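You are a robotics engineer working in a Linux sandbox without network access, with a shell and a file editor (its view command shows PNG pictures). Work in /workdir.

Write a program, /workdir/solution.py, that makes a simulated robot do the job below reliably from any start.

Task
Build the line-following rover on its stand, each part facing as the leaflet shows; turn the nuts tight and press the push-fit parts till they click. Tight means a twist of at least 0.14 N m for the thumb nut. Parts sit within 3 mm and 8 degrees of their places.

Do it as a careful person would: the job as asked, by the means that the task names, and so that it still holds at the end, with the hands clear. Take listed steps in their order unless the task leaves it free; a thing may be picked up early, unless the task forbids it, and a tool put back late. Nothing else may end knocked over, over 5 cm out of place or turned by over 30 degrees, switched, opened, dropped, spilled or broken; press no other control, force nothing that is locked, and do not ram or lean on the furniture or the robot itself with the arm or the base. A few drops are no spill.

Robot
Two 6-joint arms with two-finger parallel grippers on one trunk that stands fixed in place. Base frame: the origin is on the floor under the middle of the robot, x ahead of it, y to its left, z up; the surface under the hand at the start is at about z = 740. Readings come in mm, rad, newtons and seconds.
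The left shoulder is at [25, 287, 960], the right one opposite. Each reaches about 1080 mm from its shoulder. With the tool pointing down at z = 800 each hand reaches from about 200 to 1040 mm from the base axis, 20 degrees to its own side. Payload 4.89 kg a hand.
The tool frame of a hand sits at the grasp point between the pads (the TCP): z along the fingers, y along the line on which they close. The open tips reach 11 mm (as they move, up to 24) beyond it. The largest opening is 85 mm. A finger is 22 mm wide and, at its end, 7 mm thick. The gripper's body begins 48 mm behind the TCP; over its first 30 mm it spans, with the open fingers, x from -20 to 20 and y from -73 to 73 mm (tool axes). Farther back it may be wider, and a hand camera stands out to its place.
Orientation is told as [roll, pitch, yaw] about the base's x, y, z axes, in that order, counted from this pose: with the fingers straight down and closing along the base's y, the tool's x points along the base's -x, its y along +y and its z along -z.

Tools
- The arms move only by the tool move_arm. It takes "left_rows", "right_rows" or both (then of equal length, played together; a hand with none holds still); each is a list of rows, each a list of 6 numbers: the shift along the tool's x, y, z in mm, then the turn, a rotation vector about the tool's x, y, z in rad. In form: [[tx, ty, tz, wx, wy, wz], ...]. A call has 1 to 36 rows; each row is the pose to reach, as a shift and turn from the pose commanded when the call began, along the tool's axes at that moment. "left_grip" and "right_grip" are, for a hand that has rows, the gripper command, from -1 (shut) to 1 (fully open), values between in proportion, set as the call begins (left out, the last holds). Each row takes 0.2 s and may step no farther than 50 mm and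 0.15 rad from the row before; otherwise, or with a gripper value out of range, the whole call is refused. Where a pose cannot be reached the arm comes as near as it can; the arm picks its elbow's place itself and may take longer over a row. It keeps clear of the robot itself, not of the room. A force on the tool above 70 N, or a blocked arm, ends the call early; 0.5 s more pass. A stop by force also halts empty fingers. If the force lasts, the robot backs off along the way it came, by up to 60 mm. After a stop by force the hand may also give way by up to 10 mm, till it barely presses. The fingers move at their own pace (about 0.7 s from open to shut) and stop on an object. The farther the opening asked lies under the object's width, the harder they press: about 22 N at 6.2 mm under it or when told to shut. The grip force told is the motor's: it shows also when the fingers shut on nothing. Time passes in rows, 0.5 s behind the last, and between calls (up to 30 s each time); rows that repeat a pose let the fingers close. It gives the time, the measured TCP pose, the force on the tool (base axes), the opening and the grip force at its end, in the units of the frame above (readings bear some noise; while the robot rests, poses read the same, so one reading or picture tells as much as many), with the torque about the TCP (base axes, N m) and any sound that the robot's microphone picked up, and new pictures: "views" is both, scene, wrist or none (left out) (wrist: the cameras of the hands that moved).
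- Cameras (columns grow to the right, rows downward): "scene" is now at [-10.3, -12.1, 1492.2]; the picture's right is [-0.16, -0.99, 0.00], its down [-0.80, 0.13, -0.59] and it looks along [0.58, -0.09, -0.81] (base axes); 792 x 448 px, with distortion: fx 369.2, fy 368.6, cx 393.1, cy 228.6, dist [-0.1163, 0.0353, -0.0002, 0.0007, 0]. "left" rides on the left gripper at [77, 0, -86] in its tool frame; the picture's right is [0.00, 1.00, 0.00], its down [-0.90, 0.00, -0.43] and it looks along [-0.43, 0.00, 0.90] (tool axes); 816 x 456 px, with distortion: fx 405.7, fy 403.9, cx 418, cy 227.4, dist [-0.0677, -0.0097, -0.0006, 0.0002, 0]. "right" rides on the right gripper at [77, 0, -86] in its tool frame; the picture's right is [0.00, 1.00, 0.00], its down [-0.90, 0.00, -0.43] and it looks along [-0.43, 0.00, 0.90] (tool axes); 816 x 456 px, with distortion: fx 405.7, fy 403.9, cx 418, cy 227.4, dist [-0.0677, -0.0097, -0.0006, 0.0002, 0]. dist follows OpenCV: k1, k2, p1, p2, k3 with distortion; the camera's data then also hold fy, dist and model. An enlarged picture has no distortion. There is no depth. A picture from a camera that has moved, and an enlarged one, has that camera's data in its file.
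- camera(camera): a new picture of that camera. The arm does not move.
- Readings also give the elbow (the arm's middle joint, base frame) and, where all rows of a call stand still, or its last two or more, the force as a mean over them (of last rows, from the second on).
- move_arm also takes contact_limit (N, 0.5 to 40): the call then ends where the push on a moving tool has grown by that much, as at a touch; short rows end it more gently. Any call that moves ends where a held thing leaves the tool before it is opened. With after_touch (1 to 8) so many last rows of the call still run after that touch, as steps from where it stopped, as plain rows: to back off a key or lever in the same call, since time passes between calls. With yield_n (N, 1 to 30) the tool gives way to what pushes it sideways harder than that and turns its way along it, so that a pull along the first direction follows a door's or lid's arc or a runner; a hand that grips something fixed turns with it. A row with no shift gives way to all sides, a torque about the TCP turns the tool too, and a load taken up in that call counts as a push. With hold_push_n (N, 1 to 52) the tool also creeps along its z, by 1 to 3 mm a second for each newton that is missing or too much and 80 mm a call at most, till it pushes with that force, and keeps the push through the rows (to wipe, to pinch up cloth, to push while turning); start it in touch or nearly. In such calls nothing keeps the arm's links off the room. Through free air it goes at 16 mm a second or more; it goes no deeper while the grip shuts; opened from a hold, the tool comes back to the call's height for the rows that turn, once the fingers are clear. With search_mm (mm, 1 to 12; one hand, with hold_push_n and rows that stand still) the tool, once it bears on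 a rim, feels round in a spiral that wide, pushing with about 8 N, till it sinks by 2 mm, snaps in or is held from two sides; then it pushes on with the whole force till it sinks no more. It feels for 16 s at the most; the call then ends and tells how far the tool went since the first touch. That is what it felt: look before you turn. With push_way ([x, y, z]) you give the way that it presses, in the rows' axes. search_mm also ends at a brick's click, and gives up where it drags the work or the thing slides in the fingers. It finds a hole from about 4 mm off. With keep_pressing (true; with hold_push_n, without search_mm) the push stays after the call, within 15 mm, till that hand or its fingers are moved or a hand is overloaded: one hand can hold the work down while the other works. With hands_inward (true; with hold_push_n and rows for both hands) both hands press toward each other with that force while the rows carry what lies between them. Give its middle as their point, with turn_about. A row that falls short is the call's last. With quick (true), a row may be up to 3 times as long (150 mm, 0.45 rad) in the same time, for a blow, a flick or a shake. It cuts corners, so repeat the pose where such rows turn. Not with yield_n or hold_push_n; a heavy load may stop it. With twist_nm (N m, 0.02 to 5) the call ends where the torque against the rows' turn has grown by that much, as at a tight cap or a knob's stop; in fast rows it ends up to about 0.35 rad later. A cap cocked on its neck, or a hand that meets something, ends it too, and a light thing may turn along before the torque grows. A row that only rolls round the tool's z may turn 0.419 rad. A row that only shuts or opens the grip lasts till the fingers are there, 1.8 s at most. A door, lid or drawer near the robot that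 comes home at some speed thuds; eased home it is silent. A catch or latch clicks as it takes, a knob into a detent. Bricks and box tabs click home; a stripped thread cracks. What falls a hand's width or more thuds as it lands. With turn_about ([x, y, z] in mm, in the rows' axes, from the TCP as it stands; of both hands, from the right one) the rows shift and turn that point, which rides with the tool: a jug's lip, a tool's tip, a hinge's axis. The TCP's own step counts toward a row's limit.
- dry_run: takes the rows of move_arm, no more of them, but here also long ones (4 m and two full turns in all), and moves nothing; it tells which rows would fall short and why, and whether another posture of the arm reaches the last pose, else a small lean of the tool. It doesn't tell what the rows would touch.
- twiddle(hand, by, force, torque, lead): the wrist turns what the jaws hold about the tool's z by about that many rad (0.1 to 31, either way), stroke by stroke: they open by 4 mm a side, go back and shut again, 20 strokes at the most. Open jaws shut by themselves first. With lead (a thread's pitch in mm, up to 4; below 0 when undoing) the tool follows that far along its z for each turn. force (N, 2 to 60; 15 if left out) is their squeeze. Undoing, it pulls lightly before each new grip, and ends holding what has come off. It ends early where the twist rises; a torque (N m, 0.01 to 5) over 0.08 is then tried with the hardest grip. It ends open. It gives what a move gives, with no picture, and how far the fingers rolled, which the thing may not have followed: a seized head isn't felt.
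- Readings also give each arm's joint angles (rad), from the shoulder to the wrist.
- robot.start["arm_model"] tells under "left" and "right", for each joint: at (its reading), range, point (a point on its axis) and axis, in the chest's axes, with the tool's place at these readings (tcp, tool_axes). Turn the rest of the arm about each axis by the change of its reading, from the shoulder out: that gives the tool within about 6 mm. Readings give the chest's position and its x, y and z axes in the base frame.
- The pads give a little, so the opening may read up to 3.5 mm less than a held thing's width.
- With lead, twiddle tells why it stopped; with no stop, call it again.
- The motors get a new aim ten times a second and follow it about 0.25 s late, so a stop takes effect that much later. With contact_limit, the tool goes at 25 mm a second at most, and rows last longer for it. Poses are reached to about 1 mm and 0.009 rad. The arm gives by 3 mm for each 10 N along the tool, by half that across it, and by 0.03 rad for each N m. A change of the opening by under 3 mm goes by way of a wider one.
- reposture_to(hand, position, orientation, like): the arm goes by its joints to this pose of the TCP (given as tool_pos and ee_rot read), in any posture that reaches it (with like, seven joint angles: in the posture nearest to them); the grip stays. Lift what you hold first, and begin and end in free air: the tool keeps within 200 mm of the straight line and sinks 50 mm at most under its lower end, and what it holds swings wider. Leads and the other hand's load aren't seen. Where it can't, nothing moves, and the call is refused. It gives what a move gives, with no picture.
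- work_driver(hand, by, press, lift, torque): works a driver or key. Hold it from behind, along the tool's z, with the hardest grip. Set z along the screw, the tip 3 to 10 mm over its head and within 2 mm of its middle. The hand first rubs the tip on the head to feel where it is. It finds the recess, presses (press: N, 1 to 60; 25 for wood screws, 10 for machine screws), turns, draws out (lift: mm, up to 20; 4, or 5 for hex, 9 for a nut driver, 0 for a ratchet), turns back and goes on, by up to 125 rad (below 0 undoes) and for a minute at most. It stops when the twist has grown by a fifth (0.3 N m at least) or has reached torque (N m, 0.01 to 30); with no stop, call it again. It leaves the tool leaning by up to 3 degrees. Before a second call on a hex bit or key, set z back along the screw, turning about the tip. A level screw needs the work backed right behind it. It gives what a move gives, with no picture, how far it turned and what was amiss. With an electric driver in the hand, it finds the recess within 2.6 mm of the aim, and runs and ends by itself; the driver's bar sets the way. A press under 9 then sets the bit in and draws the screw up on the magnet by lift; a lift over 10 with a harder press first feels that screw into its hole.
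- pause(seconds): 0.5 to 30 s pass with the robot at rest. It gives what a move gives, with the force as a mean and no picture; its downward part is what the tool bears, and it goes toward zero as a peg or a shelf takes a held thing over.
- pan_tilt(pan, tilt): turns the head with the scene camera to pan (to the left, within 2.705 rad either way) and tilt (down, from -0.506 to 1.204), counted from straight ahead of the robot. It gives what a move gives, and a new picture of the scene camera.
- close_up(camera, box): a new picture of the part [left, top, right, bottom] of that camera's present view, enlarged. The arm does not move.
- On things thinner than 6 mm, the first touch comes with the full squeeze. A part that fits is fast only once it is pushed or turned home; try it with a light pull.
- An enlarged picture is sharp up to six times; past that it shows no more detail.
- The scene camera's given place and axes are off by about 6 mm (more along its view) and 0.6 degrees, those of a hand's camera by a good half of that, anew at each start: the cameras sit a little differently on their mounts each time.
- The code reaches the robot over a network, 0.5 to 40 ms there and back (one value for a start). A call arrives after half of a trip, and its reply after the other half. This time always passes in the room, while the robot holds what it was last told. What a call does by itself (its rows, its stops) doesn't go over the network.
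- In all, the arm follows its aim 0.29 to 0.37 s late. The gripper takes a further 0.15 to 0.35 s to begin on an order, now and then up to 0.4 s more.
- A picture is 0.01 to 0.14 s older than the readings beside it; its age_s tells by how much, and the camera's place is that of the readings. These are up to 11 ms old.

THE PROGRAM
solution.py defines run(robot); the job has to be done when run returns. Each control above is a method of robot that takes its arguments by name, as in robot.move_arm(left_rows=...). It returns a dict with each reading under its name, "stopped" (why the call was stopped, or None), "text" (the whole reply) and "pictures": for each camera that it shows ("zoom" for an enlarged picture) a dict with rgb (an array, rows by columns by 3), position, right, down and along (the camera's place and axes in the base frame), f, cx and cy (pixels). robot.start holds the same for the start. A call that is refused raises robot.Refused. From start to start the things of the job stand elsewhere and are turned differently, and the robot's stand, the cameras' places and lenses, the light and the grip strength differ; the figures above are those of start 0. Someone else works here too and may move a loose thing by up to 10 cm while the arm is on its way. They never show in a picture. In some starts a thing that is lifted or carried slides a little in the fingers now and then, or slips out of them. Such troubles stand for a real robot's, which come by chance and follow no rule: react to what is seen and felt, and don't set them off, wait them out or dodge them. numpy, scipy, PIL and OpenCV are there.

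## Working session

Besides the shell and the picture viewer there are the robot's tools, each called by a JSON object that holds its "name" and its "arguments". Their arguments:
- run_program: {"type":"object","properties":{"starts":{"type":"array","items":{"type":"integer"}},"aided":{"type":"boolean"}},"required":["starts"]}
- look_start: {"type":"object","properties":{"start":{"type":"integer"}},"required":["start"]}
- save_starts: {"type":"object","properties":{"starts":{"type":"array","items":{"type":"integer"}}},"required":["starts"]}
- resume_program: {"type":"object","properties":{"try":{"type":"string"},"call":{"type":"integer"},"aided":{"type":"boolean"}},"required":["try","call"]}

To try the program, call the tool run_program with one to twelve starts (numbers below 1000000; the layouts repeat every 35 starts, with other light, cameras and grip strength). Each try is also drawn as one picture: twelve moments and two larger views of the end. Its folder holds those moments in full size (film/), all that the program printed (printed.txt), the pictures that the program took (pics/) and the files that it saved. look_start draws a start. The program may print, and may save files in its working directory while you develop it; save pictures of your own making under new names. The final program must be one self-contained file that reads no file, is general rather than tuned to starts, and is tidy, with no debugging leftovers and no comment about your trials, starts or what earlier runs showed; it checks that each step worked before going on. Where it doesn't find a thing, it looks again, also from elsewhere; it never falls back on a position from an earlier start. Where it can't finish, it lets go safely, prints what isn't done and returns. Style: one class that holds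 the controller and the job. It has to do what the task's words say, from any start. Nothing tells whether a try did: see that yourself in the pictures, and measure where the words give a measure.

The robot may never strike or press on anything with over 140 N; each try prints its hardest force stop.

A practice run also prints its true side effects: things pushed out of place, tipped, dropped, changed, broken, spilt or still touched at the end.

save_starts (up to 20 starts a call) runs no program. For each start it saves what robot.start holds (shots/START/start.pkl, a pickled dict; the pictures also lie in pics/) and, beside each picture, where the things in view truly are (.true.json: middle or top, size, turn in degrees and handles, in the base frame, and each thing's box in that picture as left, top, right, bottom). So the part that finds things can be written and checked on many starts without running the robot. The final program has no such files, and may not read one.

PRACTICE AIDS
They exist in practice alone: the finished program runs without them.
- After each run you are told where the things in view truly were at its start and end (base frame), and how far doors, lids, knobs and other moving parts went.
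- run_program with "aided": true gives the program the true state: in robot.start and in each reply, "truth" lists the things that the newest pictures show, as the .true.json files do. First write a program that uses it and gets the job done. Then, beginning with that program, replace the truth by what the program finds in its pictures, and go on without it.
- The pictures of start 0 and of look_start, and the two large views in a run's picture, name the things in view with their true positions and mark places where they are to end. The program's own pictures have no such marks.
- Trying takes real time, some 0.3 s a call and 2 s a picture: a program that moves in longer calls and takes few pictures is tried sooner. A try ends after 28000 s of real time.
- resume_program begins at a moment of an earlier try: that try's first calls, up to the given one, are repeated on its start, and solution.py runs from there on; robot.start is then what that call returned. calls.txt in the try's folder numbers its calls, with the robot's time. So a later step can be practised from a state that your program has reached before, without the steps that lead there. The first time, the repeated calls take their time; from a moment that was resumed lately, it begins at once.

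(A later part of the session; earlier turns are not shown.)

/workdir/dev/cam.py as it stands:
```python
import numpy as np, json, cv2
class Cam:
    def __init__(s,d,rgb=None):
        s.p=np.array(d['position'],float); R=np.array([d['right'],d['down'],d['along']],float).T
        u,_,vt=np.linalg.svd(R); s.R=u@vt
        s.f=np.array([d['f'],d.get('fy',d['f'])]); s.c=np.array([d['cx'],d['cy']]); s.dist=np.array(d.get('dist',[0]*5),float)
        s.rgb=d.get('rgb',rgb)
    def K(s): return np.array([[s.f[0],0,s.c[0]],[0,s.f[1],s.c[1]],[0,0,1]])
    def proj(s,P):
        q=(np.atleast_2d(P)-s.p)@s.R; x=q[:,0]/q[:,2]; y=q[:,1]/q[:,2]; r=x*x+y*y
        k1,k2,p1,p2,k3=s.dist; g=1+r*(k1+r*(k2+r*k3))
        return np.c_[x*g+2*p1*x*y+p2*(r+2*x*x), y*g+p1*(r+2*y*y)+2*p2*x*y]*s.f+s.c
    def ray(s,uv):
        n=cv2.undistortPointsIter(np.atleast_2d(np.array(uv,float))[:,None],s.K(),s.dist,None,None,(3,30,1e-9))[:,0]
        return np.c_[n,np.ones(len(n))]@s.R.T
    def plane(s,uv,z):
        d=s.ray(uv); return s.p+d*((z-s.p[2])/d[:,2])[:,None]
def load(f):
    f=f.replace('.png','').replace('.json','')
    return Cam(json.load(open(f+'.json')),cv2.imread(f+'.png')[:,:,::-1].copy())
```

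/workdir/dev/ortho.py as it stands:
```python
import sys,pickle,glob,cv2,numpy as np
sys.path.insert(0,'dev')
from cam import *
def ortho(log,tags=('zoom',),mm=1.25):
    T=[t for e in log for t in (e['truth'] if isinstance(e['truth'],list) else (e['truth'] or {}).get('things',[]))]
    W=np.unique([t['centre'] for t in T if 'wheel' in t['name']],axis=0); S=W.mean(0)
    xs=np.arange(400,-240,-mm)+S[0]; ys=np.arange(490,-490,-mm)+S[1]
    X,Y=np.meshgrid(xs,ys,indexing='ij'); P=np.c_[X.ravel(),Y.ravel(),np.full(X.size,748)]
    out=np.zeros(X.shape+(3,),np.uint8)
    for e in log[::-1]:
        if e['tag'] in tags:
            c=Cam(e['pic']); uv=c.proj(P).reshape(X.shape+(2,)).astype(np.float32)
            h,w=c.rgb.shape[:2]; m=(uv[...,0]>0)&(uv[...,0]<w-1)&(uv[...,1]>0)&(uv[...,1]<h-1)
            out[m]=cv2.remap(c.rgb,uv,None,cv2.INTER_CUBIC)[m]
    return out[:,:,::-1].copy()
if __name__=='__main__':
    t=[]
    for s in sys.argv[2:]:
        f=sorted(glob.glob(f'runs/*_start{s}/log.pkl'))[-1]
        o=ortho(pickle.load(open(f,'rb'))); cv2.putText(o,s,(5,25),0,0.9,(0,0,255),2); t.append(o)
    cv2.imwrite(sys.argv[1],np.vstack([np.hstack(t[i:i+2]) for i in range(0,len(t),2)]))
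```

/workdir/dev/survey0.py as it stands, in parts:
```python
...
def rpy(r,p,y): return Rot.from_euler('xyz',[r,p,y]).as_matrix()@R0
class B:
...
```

View /workdir/tmp/a.png

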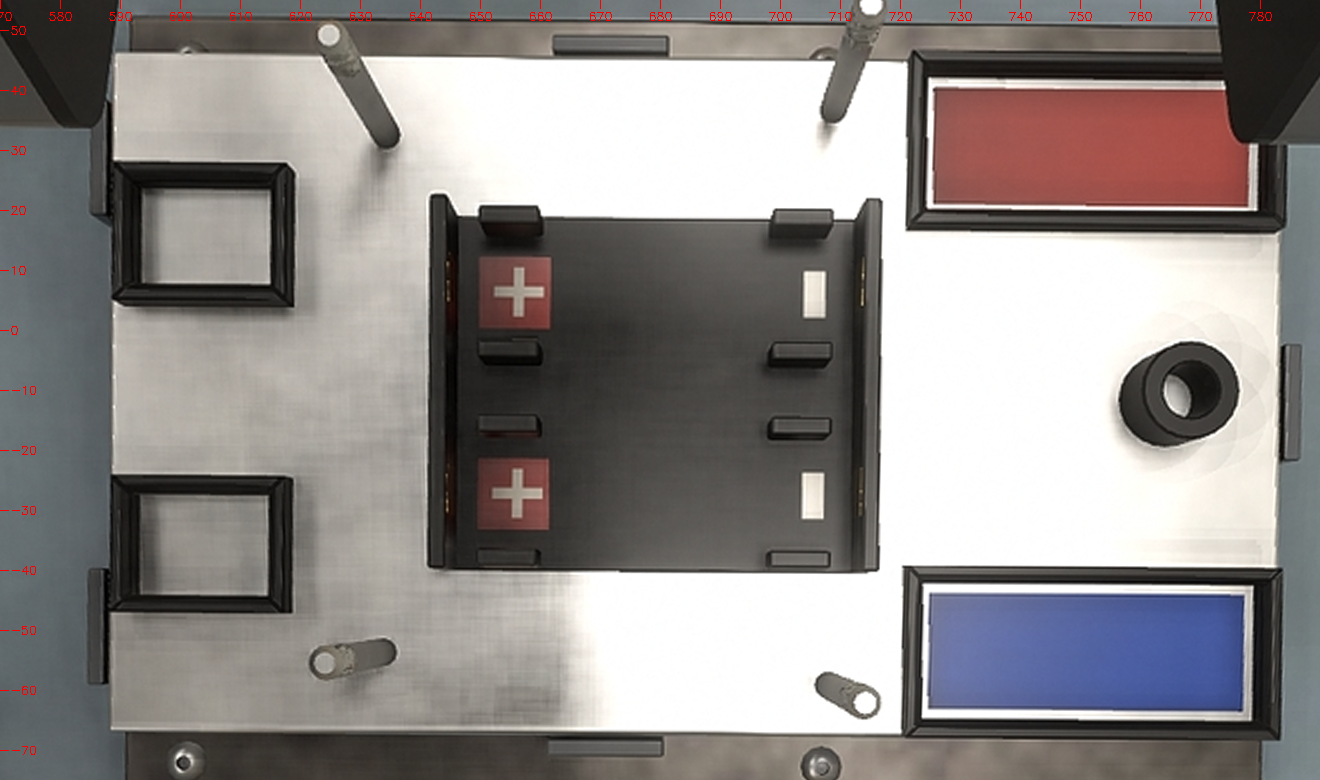

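```bash
mkdir -p /workdir/src; cd /workdir; cat > src/a_geom.py <<'EOF'
"""Builds the line-following rover on its stand, step by step as the leaflet shows.

Lengths are in mm and angles in rad; a pose is a 4x4 matrix. The parts are found by
fitting their shapes to pictures, and seated by feel.
"""
import itertools
from types import SimpleNamespace as Record

import cv2
import numpy as np
from scipy.spatial.transform import Rotation

X, Y, Z = np.eye(3)


# ---------------------------------------------------------------- poses

def unit(v):
    v = np.asarray(v, float)
    return v / np.maximum(np.linalg.norm(v, axis=-1, keepdims=True), 1e-12)


def turn(vector):
    return Rotation.from_rotvec(vector).as_matrix()


def turn_vector(matrix):
    return Rotation.from_matrix(matrix).as_rotvec()


def pose(place=(0, 0, 0), axes=np.eye(3)):
    matrix = np.eye(4)
    matrix[:3, :3], matrix[:3, 3] = axes, place
    return matrix


def inverse(matrix):
    return pose(-matrix[:3, 3] @ matrix[:3, :3], matrix[:3, :3].T)


def apply(matrix, points):
    return np.asarray(points, float) @ matrix[:3, :3].T + matrix[:3, 3]


def shifted(matrix, shift):
    return pose(matrix[:3, 3] + shift, matrix[:3, :3])


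def between(a, b):
    """The smallest turn that takes direction a to direction b."""
    a, b = unit(a), unit(b)
    axis = np.cross(a, b)
    if np.linalg.norm(axis) < 1e-6 and a @ b < 0:
        return turn(np.pi * unit(np.cross(a, X if abs(a[0]) < 0.9 else Y)))
    return turn(unit(axis) * np.arctan2(np.linalg.norm(axis), a @ b))


def gap(a, b):
    """Distance and angle between two poses."""
    return np.linalg.norm(a[:3, 3] - b[:3, 3]), np.linalg.norm(turn_vector(a[:3, :3].T @ b[:3, :3]))


def downward(yaw=0.0, lean=0.0):
    """Tool axes with the fingers down; a positive lean turns the hand camera toward the vertical."""
    return turn(Z * yaw) @ turn(Y * lean) @ np.diag([-1.0, 1.0, -1.0])

EOF
cat > src/b_shape.py <<'EOF'

# ---------------------------------------------------------------- shapes

COLOURS = ['any', 'red', 'blue', 'green', 'purple', 'orange', 'yellow', 'teal', 'white', 'black', 'metal', 'brass',
           'wood', 'table']
COLOUR = {name: i for i, name in enumerate(COLOURS)}


def box(colour, centre, size, rounding=0.0):
    return Record(colour=COLOUR[colour], centre=np.array(centre, float), half=np.array(size, float) / 2, axis=None,
                  rounding=rounding)


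def rod(colour, centre, axis, diameter, length, rounding=0.0):
    half = np.full(3, diameter / 2)
    half[axis] = length / 2
    return Record(colour=COLOUR[colour], centre=np.array(centre, float), half=half, axis=axis, rounding=rounding)


def frame(colour, centre, size, wall):
    """The four walls of a socket."""
    (x, y, z), (a, b, h) = centre, size
    return ([box(colour, (x, y + s * (b - wall) / 2, z), (a, wall, h)) for s in (1, -1)]
            + [box(colour, (x + s * (a - wall) / 2, y, z), (wall, b, h)) for s in (1, -1)])


def edges_of(solid, spacing):
    """Rows of (point, tangent, the two faces' normals, rounding) along a solid's edges; a rod's side has no faces."""
    rows, axes, r = [], np.eye(3), solid.rounding
    flat = int(np.argmin(solid.half)) if solid.half.min() < 0.2 else None

    def along(k):
        n = max(2, int(2 * solid.half[k] / spacing + 0.5))
        return ((np.arange(n) + 0.5) / n * 2 - 1) * (solid.half[k] - r)

    if solid.axis is None:
        for k, a, b in itertools.product(range(3), (1, -1), (1, -1)):
            i, j = (k + 1) % 3, (k + 2) % 3
            if k == flat or (i == flat and a < 0) or (j == flat and b < 0):
                continue
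            n1, n2 = a * axes[i], b * axes[j]
            core = solid.centre + n1 * (solid.half[i] - r) + n2 * (solid.half[j] - r)
            rows += [np.r_[core + t * axes[k], axes[k], n1, n2, r] for t in along(k)]
        return rows
    k, i, j = solid.axis, (solid.axis + 1) % 3, (solid.axis + 2) % 3
    n = max(12, 4 * int(np.pi * solid.half[i] / spacing / 2 + 0.5))
    for end, angle in itertools.product((1,) if flat == k else (1, -1), (np.arange(n) + 0.5) * 2 * np.pi / n):
        out = np.cos(angle) * axes[i] + np.sin(angle) * axes[j]
        core = solid.centre + end * axes[k] * (solid.half[k] - r) + out * (solid.half[i] - r)
        rows.append(np.r_[core, np.cross(axes[k], out), end * axes[k], out, r])
    if flat != k:
        rows += [np.r_[solid.centre + t * axes[k], s * axes[k], np.zeros(6), solid.half[i]]
                 for s in (1, -1) for t in along(k)]
    return rows


def shape(solids, spacing=2.0):
    """A body made of axis-aligned boxes and rods."""
    edges = [edges_of(solid, spacing) for solid in solids]
    centre, half = np.array([s.centre for s in solids]), np.array([s.half for s in solids])
    low, high = (centre - half).min(0), (centre + half).max(0)
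    return Record(solids=solids, centre=centre, half=half, colour=np.array([s.colour for s in solids]),
                  edges=np.concatenate(edges), owner=np.repeat(np.arange(len(solids)), [len(e) for e in edges]),
                  low=low, high=high, corners=np.array(list(itertools.product(*zip(low, high)))))


def cast(body, origin, rays):
    """For each solid of the body and each ray, how far along the ray it is met (inf if not)."""
    rays = np.where(np.abs(rays) < 1e-9, 1e-9, rays).T
    origin = np.reshape(np.transpose(origin), (3, -1))
    slope = 1 / rays
    depth = np.empty((len(body.solids), rays.shape[1]))
    for n, solid in enumerate(body.solids):
        start = origin - solid.centre[:, None]
        if solid.axis is None:
            middle, reach = -start * slope, solid.half[:, None] * np.abs(slope)
            near, far = (middle - reach).max(0), (middle + reach).min(0)
        else:
            k, i, j = solid.axis, (solid.axis + 1) % 3, (solid.axis + 2) % 3
            a, b = rays[i] ** 2 + rays[j] ** 2, start[i] * rays[i] + start[j] * rays[j]
            square = b * b - a * (start[i] ** 2 + start[j] ** 2 - solid.half[i] ** 2)
            root = np.sign(square) * np.sqrt(np.abs(square))
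            middle, reach = -start[k] * slope[k], solid.half[k] * np.abs(slope[k])
            near, far = np.maximum((-b - root) / a, middle - reach), np.minimum((root - b) / a, middle + reach)
        depth[n] = np.where((near <= far) & (far > 0), near, np.inf)
    return depth


def outline(body, eye):
    """The edge points of a body that show from the eye, with outward directions and the colours on either side."""
    core, tangent, n1, n2, r = np.split(body.edges, [3, 6, 9, 12], axis=1)
    sight = unit(core - eye)
    facing1, facing2 = (n1 * sight).sum(1), (n2 * sight).sum(1)
    side = ~n1.any(1)
    crease = (facing1 < 0) & (facing2 < 0)
    out = unit(np.cross(tangent, sight))
    out *= np.where(((n1 + n2) * out).sum(1) < 0, -1, 1)[:, None]
    thin = body.half[body.owner].min(1) < 0.2
    out = np.where((thin & crease)[:, None], out * np.sign((np.where(
        body.half[body.owner].argmin(1)[:, None] == np.abs(n1).argmax(1)[:, None], n2, n1) * out).sum(1))[:, None], out)
    points = core + r * np.where(crease[:, None], (n1 + n2) * np.sqrt(0.5), out)
    crease &= ~thin
    index = np.nonzero(side | (facing1 < 0) | (facing2 < 0))[0]
    offset = points[index] + 0.3 * out[index] * ~crease[index, None] - eye
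    depth = cast(body, eye, unit(offset))
    depth[body.owner[index], np.arange(len(index))] = np.inf
    nearest, distance = depth.min(0), np.linalg.norm(offset, axis=1)
    inner = body.colour[body.owner[index]]
    outer = np.where(crease[index], inner, np.where(np.isinf(nearest), 0, body.colour[depth.argmin(0)]))
    keep = (nearest > distance - 0.6) & ((inner != outer) | (crease[index] & (nearest > distance + 0.3)))
    index = index[keep]
    return Record(index=index, points=points[index], out=out[index], inner=inner[keep], outer=outer[keep],
                  crease=crease[index], all=points)

EOF
cat > dev/lib.py <<'EOF'
import glob,pickle,sys,time
_src=''.join(open(f).read() for f in sorted(glob.glob('/workdir/src/[a-z]_*.py')))
open('/workdir/tmp/_all.py','w').write(_src)
exec(compile(_src,'/workdir/tmp/_all.py','exec'),globals())
np.set_printoptions(precision=2,suppress=True,linewidth=160)
EOF
cat > dev/measure.py <<'EOF'
"""fit model dimensions + pose + per-view camera corrections on several views"""
exec(open('/workdir/dev/lib.py').read())
sys.path.insert(0,'/workdir/dev')
from cam import Cam
def prep(pic):
    c=Cam(pic); c.lab=cv2.GaussianBlur(cv2.cvtColor(c.rgb.astype(np.float32)/255,cv2.COLOR_RGB2Lab),(0,0),0.7); return c
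def search(c,uv,n,L):
    t=np.arange(-L-1,L+1.1,0.5); g=(uv[:,None]+t[None,:,None]*n[:,None]).astype(np.float32)
    tt=np.c_[-n[:,1],n[:,0]].astype(np.float32)[:,None]
    F=sum(cv2.remap(c.lab,g+k*tt,None,cv2.INTER_LINEAR) for k in (-1.5,0,1.5))/3*np.array([1,1.5,1.5])
    G=np.linalg.norm(F[:,2:]-F[:,:-2],axis=2); t=t[1:-1]
    S=G*np.exp(-0.5*(t/(L*0.8))**2); k=np.clip(S.argmax(1),1,len(t)-2); i=np.arange(len(k))
    a,b,d=G[i,k-1],G[i,k],G[i,k+1]; off=np.clip(0.5*(a-d)/np.minimum(a-2*b+d,-1e-6),-1,1)*0.5
    h,w=c.rgb.shape[:2]; ok=(b>=a)&(b>=d)&(uv[:,0]>5)&(uv[:,0]<w-5)&(uv[:,1]>5)&(uv[:,1]<h-5)
    return t[k]+off, np.minimum(b/8,1)*ok*(b>2)
def fit(make,par,T,cams,free,ranges=(3,2,1.2,0.8,0.6),spacing=2.0,dof=range(6),cam_sigma=1.0,skip=(),verbose=True):
    par=dict(par); free=list(free); nv=len(cams); P0=[(c.p.copy(),c.R.copy()) for c in cams]; D=np.zeros((nv,6))
    for Lmm in ranges:
        body=shape(make(Record(**par)),spacing); alt=[]
        for k in free:
            for e in (0.01,-0.01):
                b=shape(make(Record(**{**par,k:par[k]+e})),spacing)
                if len(b.edges)==len(body.edges): break
            alt.append((b,e))
        A=[];B=[];W=[];n=6+len(free)+6*nv
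        for v,c in enumerate(cams):
            eye=apply(inverse(T),c.p); o=outline(body,eye); P=apply(T,o.points); uv=c.proj(P)
            nn=c.proj(P+0.01*o.out@T[:3,:3].T)-uv
            tg=unit(c.proj(P+0.01*body.edges[o.index,3:6]@T[:3,:3].T)-uv); nn=np.c_[-tg[:,1],tg[:,0]]
            px=c.f[0]/np.linalg.norm(P-c.p,axis=1).mean()
            d,w=search(c,uv,nn,max(2,int(Lmm*px))); w=w*np.where(o.crease,0.15,1)*~np.isin(o.inner,[COLOUR[s] for s in skip])
            G=np.stack([((c.proj(P+0.01*e)-uv)*nn).sum(1)/0.01 for e in np.eye(3)],1)/px
            J=np.zeros((len(d),n)); J[:,:3]=G; J[:,3:6]=np.cross(P-T[:3,3],G)/50
            for j,(b,e) in enumerate(alt): J[:,6+j]=(((outline(b,eye).all[o.index]-o.points)/e)@T[:3,:3].T*G).sum(1)
            s=6+len(free)+6*v; J[:,s:s+3]=-G; J[:,s+3:s+6]=-np.cross(P-c.p,G)/200
            A.append(J);B.append(d/px);W.append(w)
        A=np.vstack(A);B=np.concatenate(B);W=np.concatenate(W); x=np.zeros(n)
        pri=np.r_[[1e-3 if k in dof else 1e6 for k in range(6)],np.full(len(free),0.3),np.tile([1,1,1,3,3,3],nv)*0.1/cam_sigma**2]
        cur=np.r_[np.zeros(6+len(free)),D.ravel()]
        for it in range(8):
            r=B-A@x; w=W/(1+(r/(Lmm*(0.5 if it<3 else 0.2)))**2)
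            x=np.linalg.solve(A.T@(A*w[:,None])+np.diag(pri),A.T@(w*B)-pri*cur)
        T=pose(T[:3,3]+x[:3],turn(x[3:6]/50)@T[:3,:3])
        for j,k in enumerate(free): par[k]+=x[6+j]
        D+=x[6+len(free):].reshape(nv,6)
        for v,c in enumerate(cams): c.p=P0[v][0]+D[v,:3]; c.R=turn(D[v,3:]/200)@P0[v][1]
    if verbose: print('res',np.median(abs(r[W>0.5])).round(3),'T',T[:3,3],np.degrees(turn_vector(T[:3,:3])),{k:round(float(v),2) for k,v in par.items()})
    return par,T,D
def draw(c,body,T,sc=1):
    im=cv2.resize(c.rgb[:,:,::-1],None,fx=sc,fy=sc,interpolation=cv2.INTER_CUBIC); o=outline(body,apply(inverse(T),c.p))
    for (u,v),cr in zip((c.proj(apply(T,o.points))+0.5)*sc-0.5,o.crease): cv2.circle(im,(int(u*16),int(v*16)),14,(0,255,0) if cr else (255,0,255),-1,cv2.LINE_AA,4)
    return im
EOF
cat > tmp/m1.py <<'EOF'
exec(open('/workdir/dev/measure.py').read())
log=[e for e in pickle.load(open('runs/005_start1/log.pkl','rb')) if e['tag']=='ch' and e['h']=='right']
def make(p):
    s=[box('metal',(0,0,-1.5),(p.L,p.W,3))]
    for k,c in ((1,'red'),(-1,'blue')):
        s+=frame('black',(p.mx,k*p.my,p.mh/2),(p.ml,p.mw,p.mh),p.mwall)+[box(c,(p.px,k*p.py,0.1),(p.pl,p.pw,0.2))]
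        s+=frame('black',(p.sx,k*p.sy,p.sh/2),(p.sl,p.sw,p.sh),p.swall)
        s+=[box('black',(p.bx+k*(p.bl/2-1.25),0,p.bh/2),(2.5,p.bw,p.bh))]
        s+=[box('white',(p.nx,k*p.by,p.bz+0.1),(3.8,7.8,0.2)),box('red',(p.qx,k*p.by,p.bz+0.1),(12,12,0.2))]
        s+=[rod('metal',(p.fx,k*p.fy,p.th/2),2,p.td,p.th),rod('metal',(p.rx,k*p.ry,p.th/2),2,p.td,p.th)]
    s+=[box('black',(p.bx,0,p.bz/2),(p.bl-1,p.bw,p.bz)),rod('black',(p.ax,0,p.ah/2),2,p.ad,p.ah)]
    return s
par=dict(L=200,W=115,mx=68,my=43.5,mh=5,ml=64,mw=29,mwall=3.5,px=68,py=43.5,pl=54,pw=20,sx=-82.5,sy=27,sh=6,sl=30,sw=23.5,swall=3.5,bx=-5.5,bl=74,bw=59,bh=17,bz=4,nx=20.5,qx=-30,by=17,fx=-52,fy=44,rx=24.5,ry=49,th=45,td=5,ax=81,ah=11,ad=15.5)
cams=[prep(e['pics'][1]) for e in log]
T=pose((685,-10,771.5))
par,T,D=fit(make,par,T,cams,par,ranges=(3,2,1.5,1,1,0.7,0.7,0.5,0.5),cam_sigma=1)
print(np.c_[D,[np.r_[Cam(e['pics'][1]).R.T@d[:3],Cam(e['pics'][1]).R.T@d[3:]] for e,d in zip(log,D)]])
b=shape(make(Record(**par)))
cv2.imwrite('tmp/a.png',np.vstack([draw(cams[i],b,T,1.5)[50:650] for i in (5,6)]))
pickle.dump((par,T,[(c.p,c.R) for c in cams]),open('tmp/m1.pkl','wb'))
EOF
time python3 tmp/m1.py
```

```text
res 0.046 T [686.3  -10.01 771.19] [ 0.1  -0.13 -0.31] {'L': 199.46, 'W': 115.0, 'mx': 67.11, 'my': 43.14, 'mh': 4.98, 'ml': 63.03, 'mw': 28.96, 'mwall': 2.83, 'px': 66.32, 'py': 43.14, 'pl': 55.54, 'pw': 19.92, 'sx': -83.31, 'sy': 26.1, 'sh': 5.91, 'sl': 28.99, 'sw': 22.99, 'swall': 2.88, 'bx': -7.05, 'bl': 72.57, 'bw': 59.93, 'bh': 15.69, 'bz': 1.91, 'nx': 19.9, 'qx': -30.91, 'by': 17.06, 'fx': -53.21, 'fy': 44.11, 'rx': 23.03, 'ry': 49.15, 'th': 44.31, 'td': 4.81, 'ax': 80.2, 'ah': 12.52, 'ad': 15.74}
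[[ 0.58  0.3  -0.23 -0.1   0.52  0.46  0.3   0.54  0.32  0.52 -0.03 -0.48]
 [ 1.02  0.5   0.13 -0.64  0.86  0.22  0.5   0.98  0.32  0.86 -0.48 -0.48]
 [-0.02  1.05  0.06 -0.93  0.72 -0.24  1.05  0.03 -0.06  0.72 -0.83 -0.5 ]
 [-0.21  1.12  0.16 -1.02 -0.01  0.16  0.99  0.57  0.1   0.65 -0.65 -0.48]
 [-1.08  0.45 -0.13 -0.5  -1.21  0.41  1.08  0.35  0.3   0.5  -0.92 -0.89]
 [-1.53 -0.2  -0.21 -0.45 -1.71 -0.06  1.53 -0.29 -0.02  0.44 -1.19 -1.24]
 [-0.8   0.53 -0.27 -0.36 -0.86  0.54  0.8   0.48  0.35  0.35 -0.77 -0.66]
 [-1.82 -0.39  0.18  0.27 -1.9   0.23  1.7   0.76  0.16  0.9  -1.43 -0.94]
 [ 0.86 -0.36 -0.14  0.24  1.03  0.43  0.27  0.74  0.51  0.94 -0.24 -0.59]
 [ 1.01 -1.14  0.33  1.23  0.99  0.1   1.01  1.17  0.2   1.23 -0.85 -0.52]
 [ 1.44 -0.62  0.6   1.24  1.13 -0.35  1.44  0.86  0.06  1.23 -1.02 -0.62]
 [ 0.55 -1.23 -0.48  0.76  0.38  0.46  0.55  1.15  0.65  0.76 -0.31 -0.51]]
real	1m50.427s
user	1m52.217s
sys	0m0.662s
```

View /workdir/tmp/a.png

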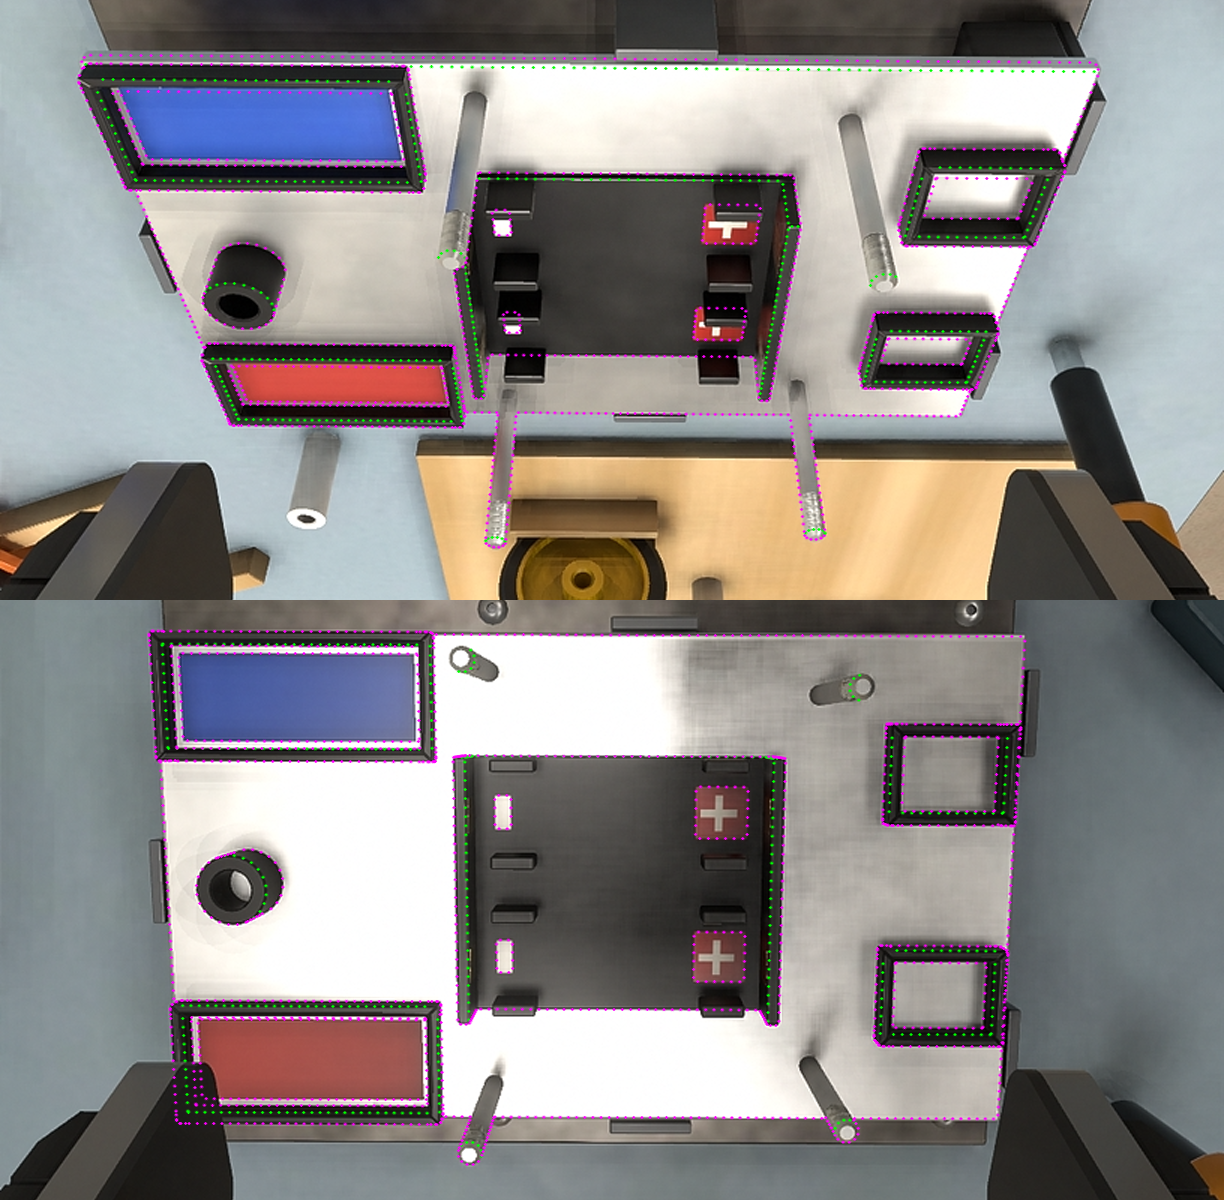

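```bash
cd /workdir
cat > tmp/m2.py <<'EOF'
exec(open('/workdir/dev/measure.py').read())
from scipy.optimize import least_squares
from base0 import rpy
LOG=pickle.load(open('runs/005_start1/log.pkl','rb'))
log=[e for e in LOG if e['tag']=='ch' and e['h']=='right']
par,T,C=pickle.load(open('tmp/m1.pkl','rb'))
pts=apply(T,np.array([[x,y,z] for x in(-80,0,80) for y in (-50,50) for z in (0,20)]))
for mode in ('cam','tool'):
    def res(x):
        out=[]
        for e,(p,R) in zip(log,C):
            c=Cam(e['pics'][1]); 
            if mode=='cam': B=pose(c.p,c.R)
            else: B=pose(e['r']['right_tool_pos'],rpy(*e['r']['right_ee_rot']))@pose((77,0,-86),turn([-0.3487,-0.3495,1.5434]))
            M=B@pose(x[:3],turn(x[3:6]/200))
            W=pose(T[:3,3]+x[6:9],turn(x[9:12]/100))@pose(-T[:3,3])
            q=(pts-p)@R*(1+x[12]/100); q2=apply(inverse(M),apply(W,T[:3,3]+(pts-T[:3,3])*(1+x[12]/100))); out.append((q-q2)*[1,1,0.5])
        return np.ravel(out)
    s=least_squares(res,np.zeros(13)); print(mode,s.x,s.fun.reshape(-1,3).std(0))
    if mode=='cam': MX=s.x[:6]
pickle.dump(MX,open('tmp/mx.pkl','wb'))
EOF
python3 tmp/m2.py
cat > tmp/m3.py <<'EOF'
exec(open('/workdir/dev/measure.py').read())
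LOG=pickle.load(open('runs/005_start1/log.pkl','rb')); MX=pickle.load(open('tmp/mx.pkl','rb'))
def cams(tag):
    out=[]
    for e in LOG:
        if e['tag']==tag:
            c=prep(e['pics'][-1])
            if e['h']=='right': c.p=c.p+c.R@MX[:3]; c.R=c.R@turn(MX[3:]/200)
            out.append(c)
    return out
rows=[]
def go(tag,make,par,p,R,fixed=(),cs=0.4,**kw):
    c=cams(tag); print(tag)
    _,T,_=fit(make,par,pose(p,R),c,[],ranges=(5,4,3,2),spacing=1.0,cam_sigma=cs,verbose=False,**kw)
    par,T,D=fit(make,par,T,c,[k for k in par if k not in fixed],ranges=(2.5,2,1.5,1,0.6,0.4),spacing=1.0,cam_sigma=cs,**kw)
    b=shape(make(Record(**par)),1.5); rows.append(np.hstack([cv2.resize(draw(k,b,T)[:450,200:610],None,fx=0.75,fy=0.75,interpolation=cv2.INTER_AREA) for k in c]))
rz=lambda d: turn(Z*np.radians(d))
def motor(s):
    return lambda p:[box('blue',(-5.5,0,0),(p.L,p.W,p.H),p.r),box('metal',(p.cx,0,p.cz),(p.cl,p.cw,p.ch),p.r),box('white',(p.lx,0,p.H/2),(p.ll,p.lw,0.1)),
      rod('brass',(p.sx,s*(p.W/2+p.bl/2),p.sz),1,p.bd,p.bl),rod('metal',(p.sx,s*(p.W/2+p.sl/2),p.sz),1,p.sd,p.sl,0.5)]
mp=dict(L=44,W=21,H=22,r=1,cx=22,cz=0,cl=11,cw=21,ch=21,lx=-5.5,ll=36,lw=13,sx=12,sz=0,bl=5,bd=8,sl=18,sd=5)
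w=sys.argv[1]
if w=='a':
  go('motor',motor(-1),mp,(795,-132,751),rz(-37+90))
  go('rmotor',motor(1),mp,(857,329,751),rz(39+90),cs=1.5)
  go('sensor',lambda p:[box('green',(0,0,0),(p.L,p.W,p.H),p.r),rod('white',(p.dx,p.dy,p.H/2+p.dh/2),2,p.d,p.dh)],dict(L=21,W=15,H=20,r=1,d=5,dh=1,dx=0,dy=0),(790,-190,750),rz(80))
  go('ctrl',lambda p:[box('teal',(0,0,0),(p.L,p.W,p.H),p.r),box('white',(p.lx,0,p.H/2),(p.ll,p.lw,0.1)),rod('green',(p.dx,0,p.H/2+p.dh/2),2,p.d,p.dh)],dict(L=40,W=50,H=18,r=1.5,lx=6,ll=12,lw=35,dx=-12,d=7,dh=1),(512,-81,749),rz(46+90))
if w=='b':
  go('sonar',lambda p:[box('blue',(0,0,0),(p.L,p.W,p.H),p.r),box('black',(p.fx,0,-p.H/2-p.fh/2),(p.fl,p.fw,p.fh),0.5)]+[q for s in (1,-1) for q in (rod('metal',(-p.L/2-p.el/2,s*p.ey,p.ez),0,p.ed,p.el,0.8),rod('black',(-p.L/2-p.el,s*p.ey,p.ez),0,p.bd,0.1))],dict(L=11,W=46,H=24,r=1,fx=0,fh=14,fl=10,fw=20,el=8,ey=12,ez=0,ed=16,bd=12),(672,-340,774),rz(92))
  go('mast',lambda p:[rod('orange',(0,0,p.hz),2,p.hd,p.hl,p.r),rod('black',(0,0,(p.z0+p.hz)/2),2,p.d,p.hz-p.z0,0.5),rod('metal',(0,0,p.z0/2),2,p.pd,p.z0,0.5)],dict(hz=76,hd=20,hl=24,r=4,z0=12,d=12,pd=8),(550,53,740),rz(0),dof=(0,1))
  go('wheel',lambda p:[rod('black',(0,0,0),1,p.D,p.W,p.r)]+[rod('yellow',(0,s*p.W/2,0),1,p.d,0.1) for s in(1,)]+[rod('yellow',(0,p.hy,0),1,p.hd,0.1)],dict(D=55,W=18,r=2,d=44,hy=11,hd=14),(690,-165,776),rz(0),dof=(0,1,2,3,5))
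  go('cell',lambda p:[rod('purple',(5,0,0),0,p.D,p.L,p.r),rod('red',(5-p.L/2-p.l/2,0,0),0,p.D2,p.l,p.r)],dict(D=18,L=53,l=11,D2=18,r=1),(529,300,757),rz(193),cs=1.5,dof=(0,1,2,5))
if w=='c':
  go('nut',lambda p:[rod('brass',(0,0,-0.5),2,p.D,p.H),rod('yellow',(0,0,p.t),2,p.D2,0.1),rod('black',(0,0,p.t+0.05),2,p.d,0.1)],dict(D=20.5,H=11,t=6.5,D2=19,d=5.5),(543,-246,754.5),rz(0),dof=(0,1))
  go('spacer',lambda p:[rod('white',(0,0,0),2,p.D,p.H,0.4),rod('black',(0,0,p.H/2),2,p.d,0.1)],dict(D=12,H=30,d=6),(644,191,763),rz(0),dof=(0,1,2),cs=1.5)
cv2.imwrite(f'tmp/{w}.png',np.vstack(rows))
EOF
export OMP_NUM_THREADS=1 OPENBLAS_NUM_THREADS=1; (python3 tmp/m3.py a > tmp/a.txt &  python3 tmp/m3.py b; python3 tmp/m3.py c; wait); cat tmp/a.txt
```

```text
cam [ 0.45  1.43 -0.76  0.93 -0.34 -1.68 -0.06  0.    1.41 -0.2   0.14  0.56 -0.09] [0.12 0.12 0.07]
tool [ 0.48  1.57  5.5   0.98 -0.3  -1.77 -1.42  0.29  0.91 -0.18  0.19  0.62 -2.49] [0.17 0.07 0.08]
sonar
res 0.028 T [ 668.08 -335.44  772.39] [ 0.21 -0.23 94.63] {'L': 12.88, 'W': 44.41, 'H': 25.31, 'r': 2.52, 'fx': 0.02, 'fh': 12.54, 'fl': 7.83, 'fw': 17.79, 'el': 7.28, 'ey': 12.08, 'ez': -0.01, 'ed': 16.03, 'bd': 11.61}
mast
res 0.032 T [546.42  54.47 740.  ] [ 0. -0.  0.] {'hz': 74.94, 'hd': 21.3, 'hl': 26.43, 'r': 7.97, 'z0': 14.31, 'd': 13.39, 'pd': 7.68}
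wheel
res 0.033 T [ 690.87 -166.06  777.02] [ 0.05 -0.   -0.01] {'D': 56.44, 'W': 18.08, 'r': 3.77, 'd': 43.88, 'hy': 9.6, 'hd': 13.66}
cell
res 0.014 T [525.73 299.34 756.27] [  -0.     -0.   -166.84] {'D': 18.03, 'L': 53.01, 'l': 11.56, 'D2': 18.04, 'r': 1.74}
nut
res 0.012 T [ 544.8  -245.93  754.5 ] [-0. -0. -0.] {'D': 19.24, 'H': 9.63, 't': 4.32, 'D2': 19.22, 'd': 5.83}
spacer
res 0.036 T [642.42 191.38 762.2 ] [-0.  0.  0.] {'D': 12.17, 'H': 30.2, 'd': 5.76}
motor
res 0.029 T [ 795.29 -132.83  753.03] [-1.   -0.62 53.36] {'L': 43.31, 'W': 21.13, 'H': 22.58, 'r': 0.62, 'cx': 21.68, 'cz': -0.44, 'cl': 11.54, 'cw': 21.05, 'ch': 23.65, 'lx': -5.68, 'll': 35.8, 'lw': 12.71, 'sx': 12.42, 'sz': -0.59, 'bl': 5.33, 'bd': 8.85, 'sl': 17.92, 'sd': 4.95}
rmotor
res 0.034 T [855.81 322.48 741.56] [ -2.31  -1.66 128.48] {'L': 43.43, 'W': 21.56, 'H': 25.6, 'r': 0.76, 'cx': 22.27, 'cz': 5.22, 'cl': 11.21, 'cw': 20.17, 'ch': 17.15, 'lx': -5.35, 'll': 36.21, 'lw': 13.1, 'sx': 13.79, 'sz': 2.07, 'bl': 6.06, 'bd': 7.27, 'sl': 17.99, 'sd': 3.12}
sensor
res 0.011 T [ 789.26 -190.07  754.48] [ 0.12  0.05 80.18] {'L': 21.54, 'W': 15.67, 'H': 20.98, 'r': 2.02, 'd': 5.84, 'dh': 0.4, 'dx': 0.02, 'dy': -0.01}
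ctrl
res 0.015 T [513.68 -80.87 749.73] [ -0.15  -0.02 135.62] {'L': 40.0, 'W': 50.0, 'H': 19.71, 'r': 2.04, 'lx': 7.01, 'll': 12.96, 'lw': 33.99, 'dx': -11.08, 'd': 7.85, 'dh': 0.84}
```

View /workdir/tmp/b.png

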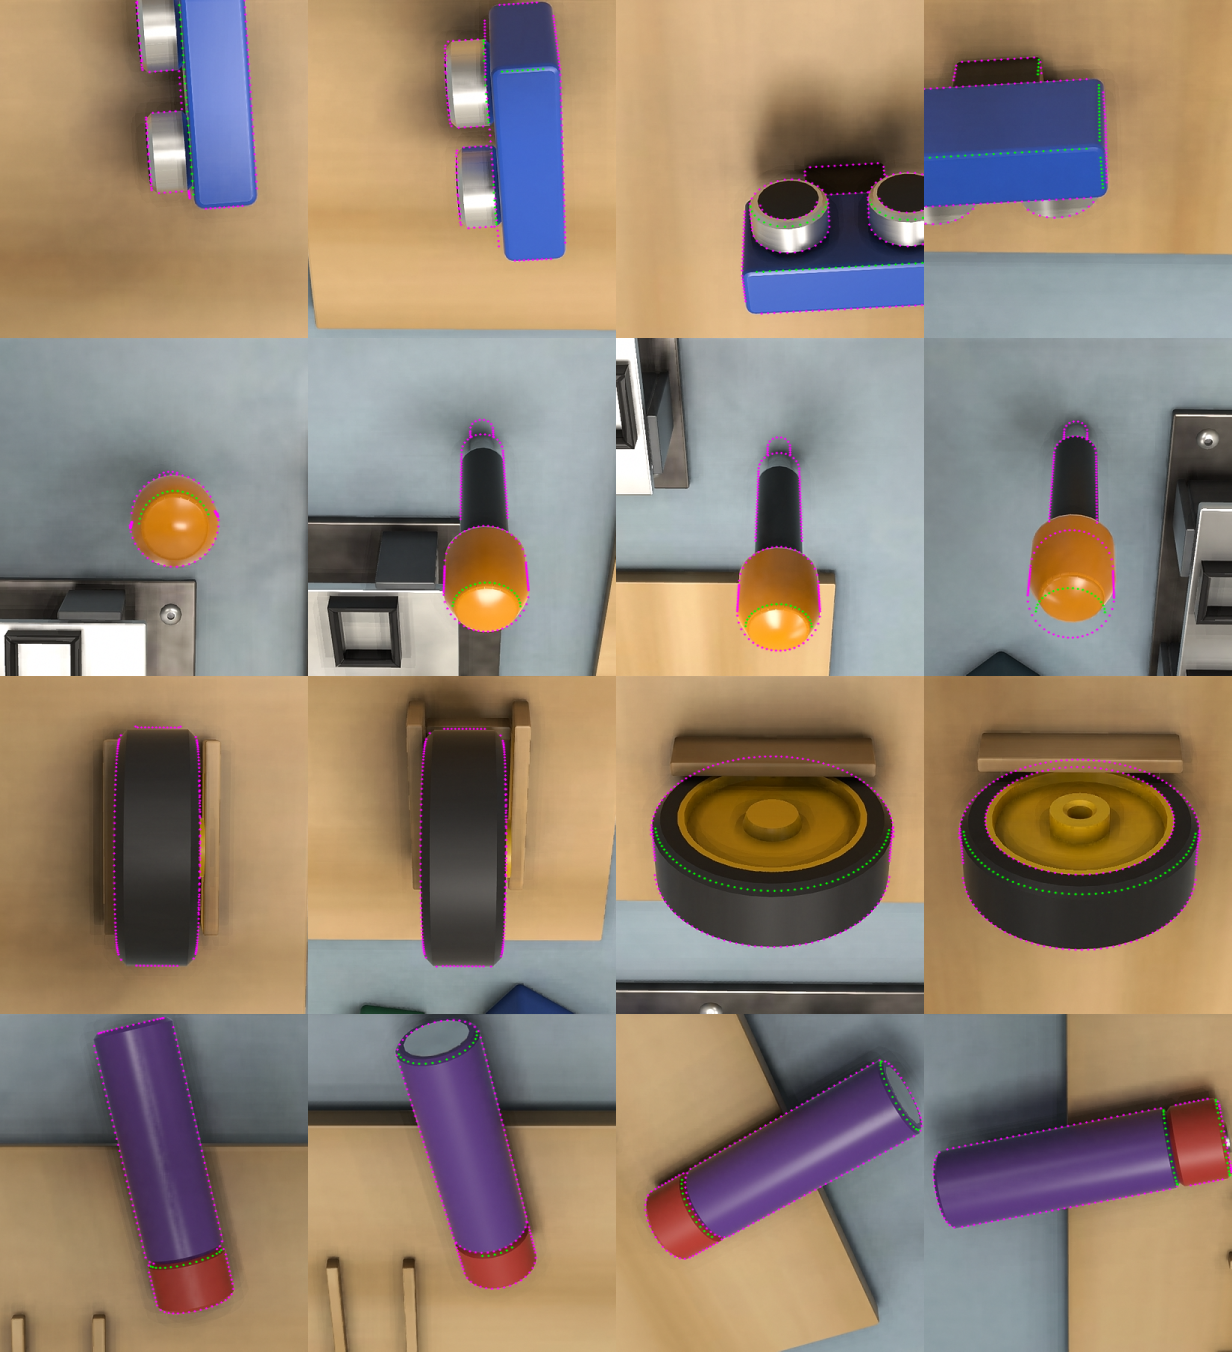

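```bash
cd /workdir
cat > dev/exp.py <<'EOF'
import os,pickle
np.set_printoptions(precision=2,suppress=True,linewidth=160)
DOWN=np.diag([-1.0,1,-1])
class E:
    def __init__(s,robot):
        s.robot=robot; s.state=robot.start; s.aim={h:s.tool(h) for h in('left','right')}
    def tool(s,h): return pose(s.state[h+'_tool_pos'],Rotation.from_euler('xyz',s.state[h+'_ee_rot']).as_matrix()@DOWN)
    def move(s,h,*goals,grip=None,pace=45,rest=1,tag=None,sync=False,**kw):
        base=s.aim[h]; path=[]; last=base
        for g in goals:
            d,a=gap(last,g); n=int(max(1,np.ceil(d/pace),np.ceil(a/0.14))); w=turn_vector(last[:3,:3].T@g[:3,:3])
            path+=[pose(last[:3,3]+(g[:3,3]-last[:3,3])*(i+1)/n,last[:3,:3]@turn(w*(i+1)/n)) for i in range(n)]; last=g
        path+=[last]*rest
        while path:
            part,path=path[:36],path[36:]
            rel=[inverse(s.aim[h])@p for p in part]
            a={h+'_rows':[np.r_[r[:3,3],turn_vector(r[:3,:3])].tolist() for r in rel]}
            if grip is not None: a[h+'_grip']=float(np.clip(grip/42.5-1,-1,1))
            s.state=s.robot.move_arm(**a,**kw); s.aim[h]=part[-1]
            if s.state['stopped']: break
        if tag: s.say(h,tag)
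        if s.state['stopped'] or sync or gap(s.aim[h],s.tool(h))[0]>15: s.aim[h]=pose(s.tool(h)[:3,3],s.aim[h][:3,:3])
    def say(s,h,tag):
        t=s.tool(h); st=s.state
        extra=[l for l in st['text'].split('\n') if not l.startswith(('left','right','chest','head','time'))]
        print(f"{tag}: t{st['time']} p{t[:3,3]} e{t[:3,3]-s.aim[h][:3,3]} r{turn_vector(t[:3,:3]@s.aim[h][:3,:3].T)*1000} F{st[h+'_wrist_force']} M{st[h+'_ft_torque']} w{st[h+'_width']} g{st[h+'_gripper_force']}",extra)
    def by(s,h,d,**kw): s.move(h,shifted(s.aim[h],d),**kw)
def P(x,y,z,yaw=0,lean=0): return pose((x,y,z),downward(np.radians(yaw),lean))
def tip(w): return 11+np.sqrt(57.13**2-(37.57-(85-w)/2)**2)-43.04
EOF
cat > tmp/x1.py <<'EOF'
def run(robot):
    e=E(robot); h='right'
    e.move('left',P(480,500,1050),tag='park')
    e.move(h,P(600,-330,900),tag='go')
    for d in ((0,0,0),(0,0,0),(0.5,0,0),(0.5,0,0),(-1,0,0),(0,1,0),(0,0,-3),(0,0,-3),(0,0,-20),(0,0,-0.5),(10,0,0),(-10,0,0)): e.by(h,d,tag=str(d))
    for w in (85,55,30,12,0):
        e.move(h,P(600,-200,790),grip=w,rest=5)
        e.move(h,P(600,-200,748+tip(w)+6),tag=f'w{w} tip{tip(w):.1f}')
        e.by(h,(0,0,-12),pace=1,contact_limit=3,tag='touch',rest=0)
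        e.by(h,(0,0,0),tag='stay',rest=2)
        e.by(h,(0,0,8),tag='up')
    # motor
    z=740+6+tip(21)
    e.move(h,P(795,-132,850,53),grip=45,rest=2); e.move(h,P(795,-132,z+2,53),tag='at motor')
    e.by(h,(0,0,0),grip=0,rest=5,tag='grip')
    e.by(h,(0,0,80),tag='lift',views='wrist')
    zs=772+8+tip(21)
    e.move(h,P(752,-53,880),P(752,-53,zs+15),tag='over',views='wrist')
    e.by(h,(0,0,-22),pace=1,contact_limit=4,tag='touch',rest=0)
    for i in range(8): e.by(h,(0,0,-1.5),tag='push')
    e.by(h,(0,0,5),tag='back',views='wrist'); 
    e.by(h,(0,0,4),tag='back'); e.by(h,(0,0,4),tag='pull')
    e.by(h,(0,0,-1),grip=40,rest=4,tag='open'); e.by(h,(0,0,60),views='wrist')
    robot.close_up(camera='scene',box=[350,185,460,275])
    # pictures of the gripper
    e.move(h,P(600,-100,1000,0),grip=85,rest=3)
    e.move('left',pose((600,130,1000),turn(X*-1.25)@downward(-np.pi/2)),views='wrist')
    e.move(h,P(600,-100,1000,90),rest=3); robot.camera(camera='left')
    e.move(h,P(600,-100,1000,90),grip=30,rest=5,views='wrist'); robot.camera(camera='left')
EOF
cat src/a_geom.py dev/exp.py tmp/x1.py > solution.py
```

```text
(no output)
```

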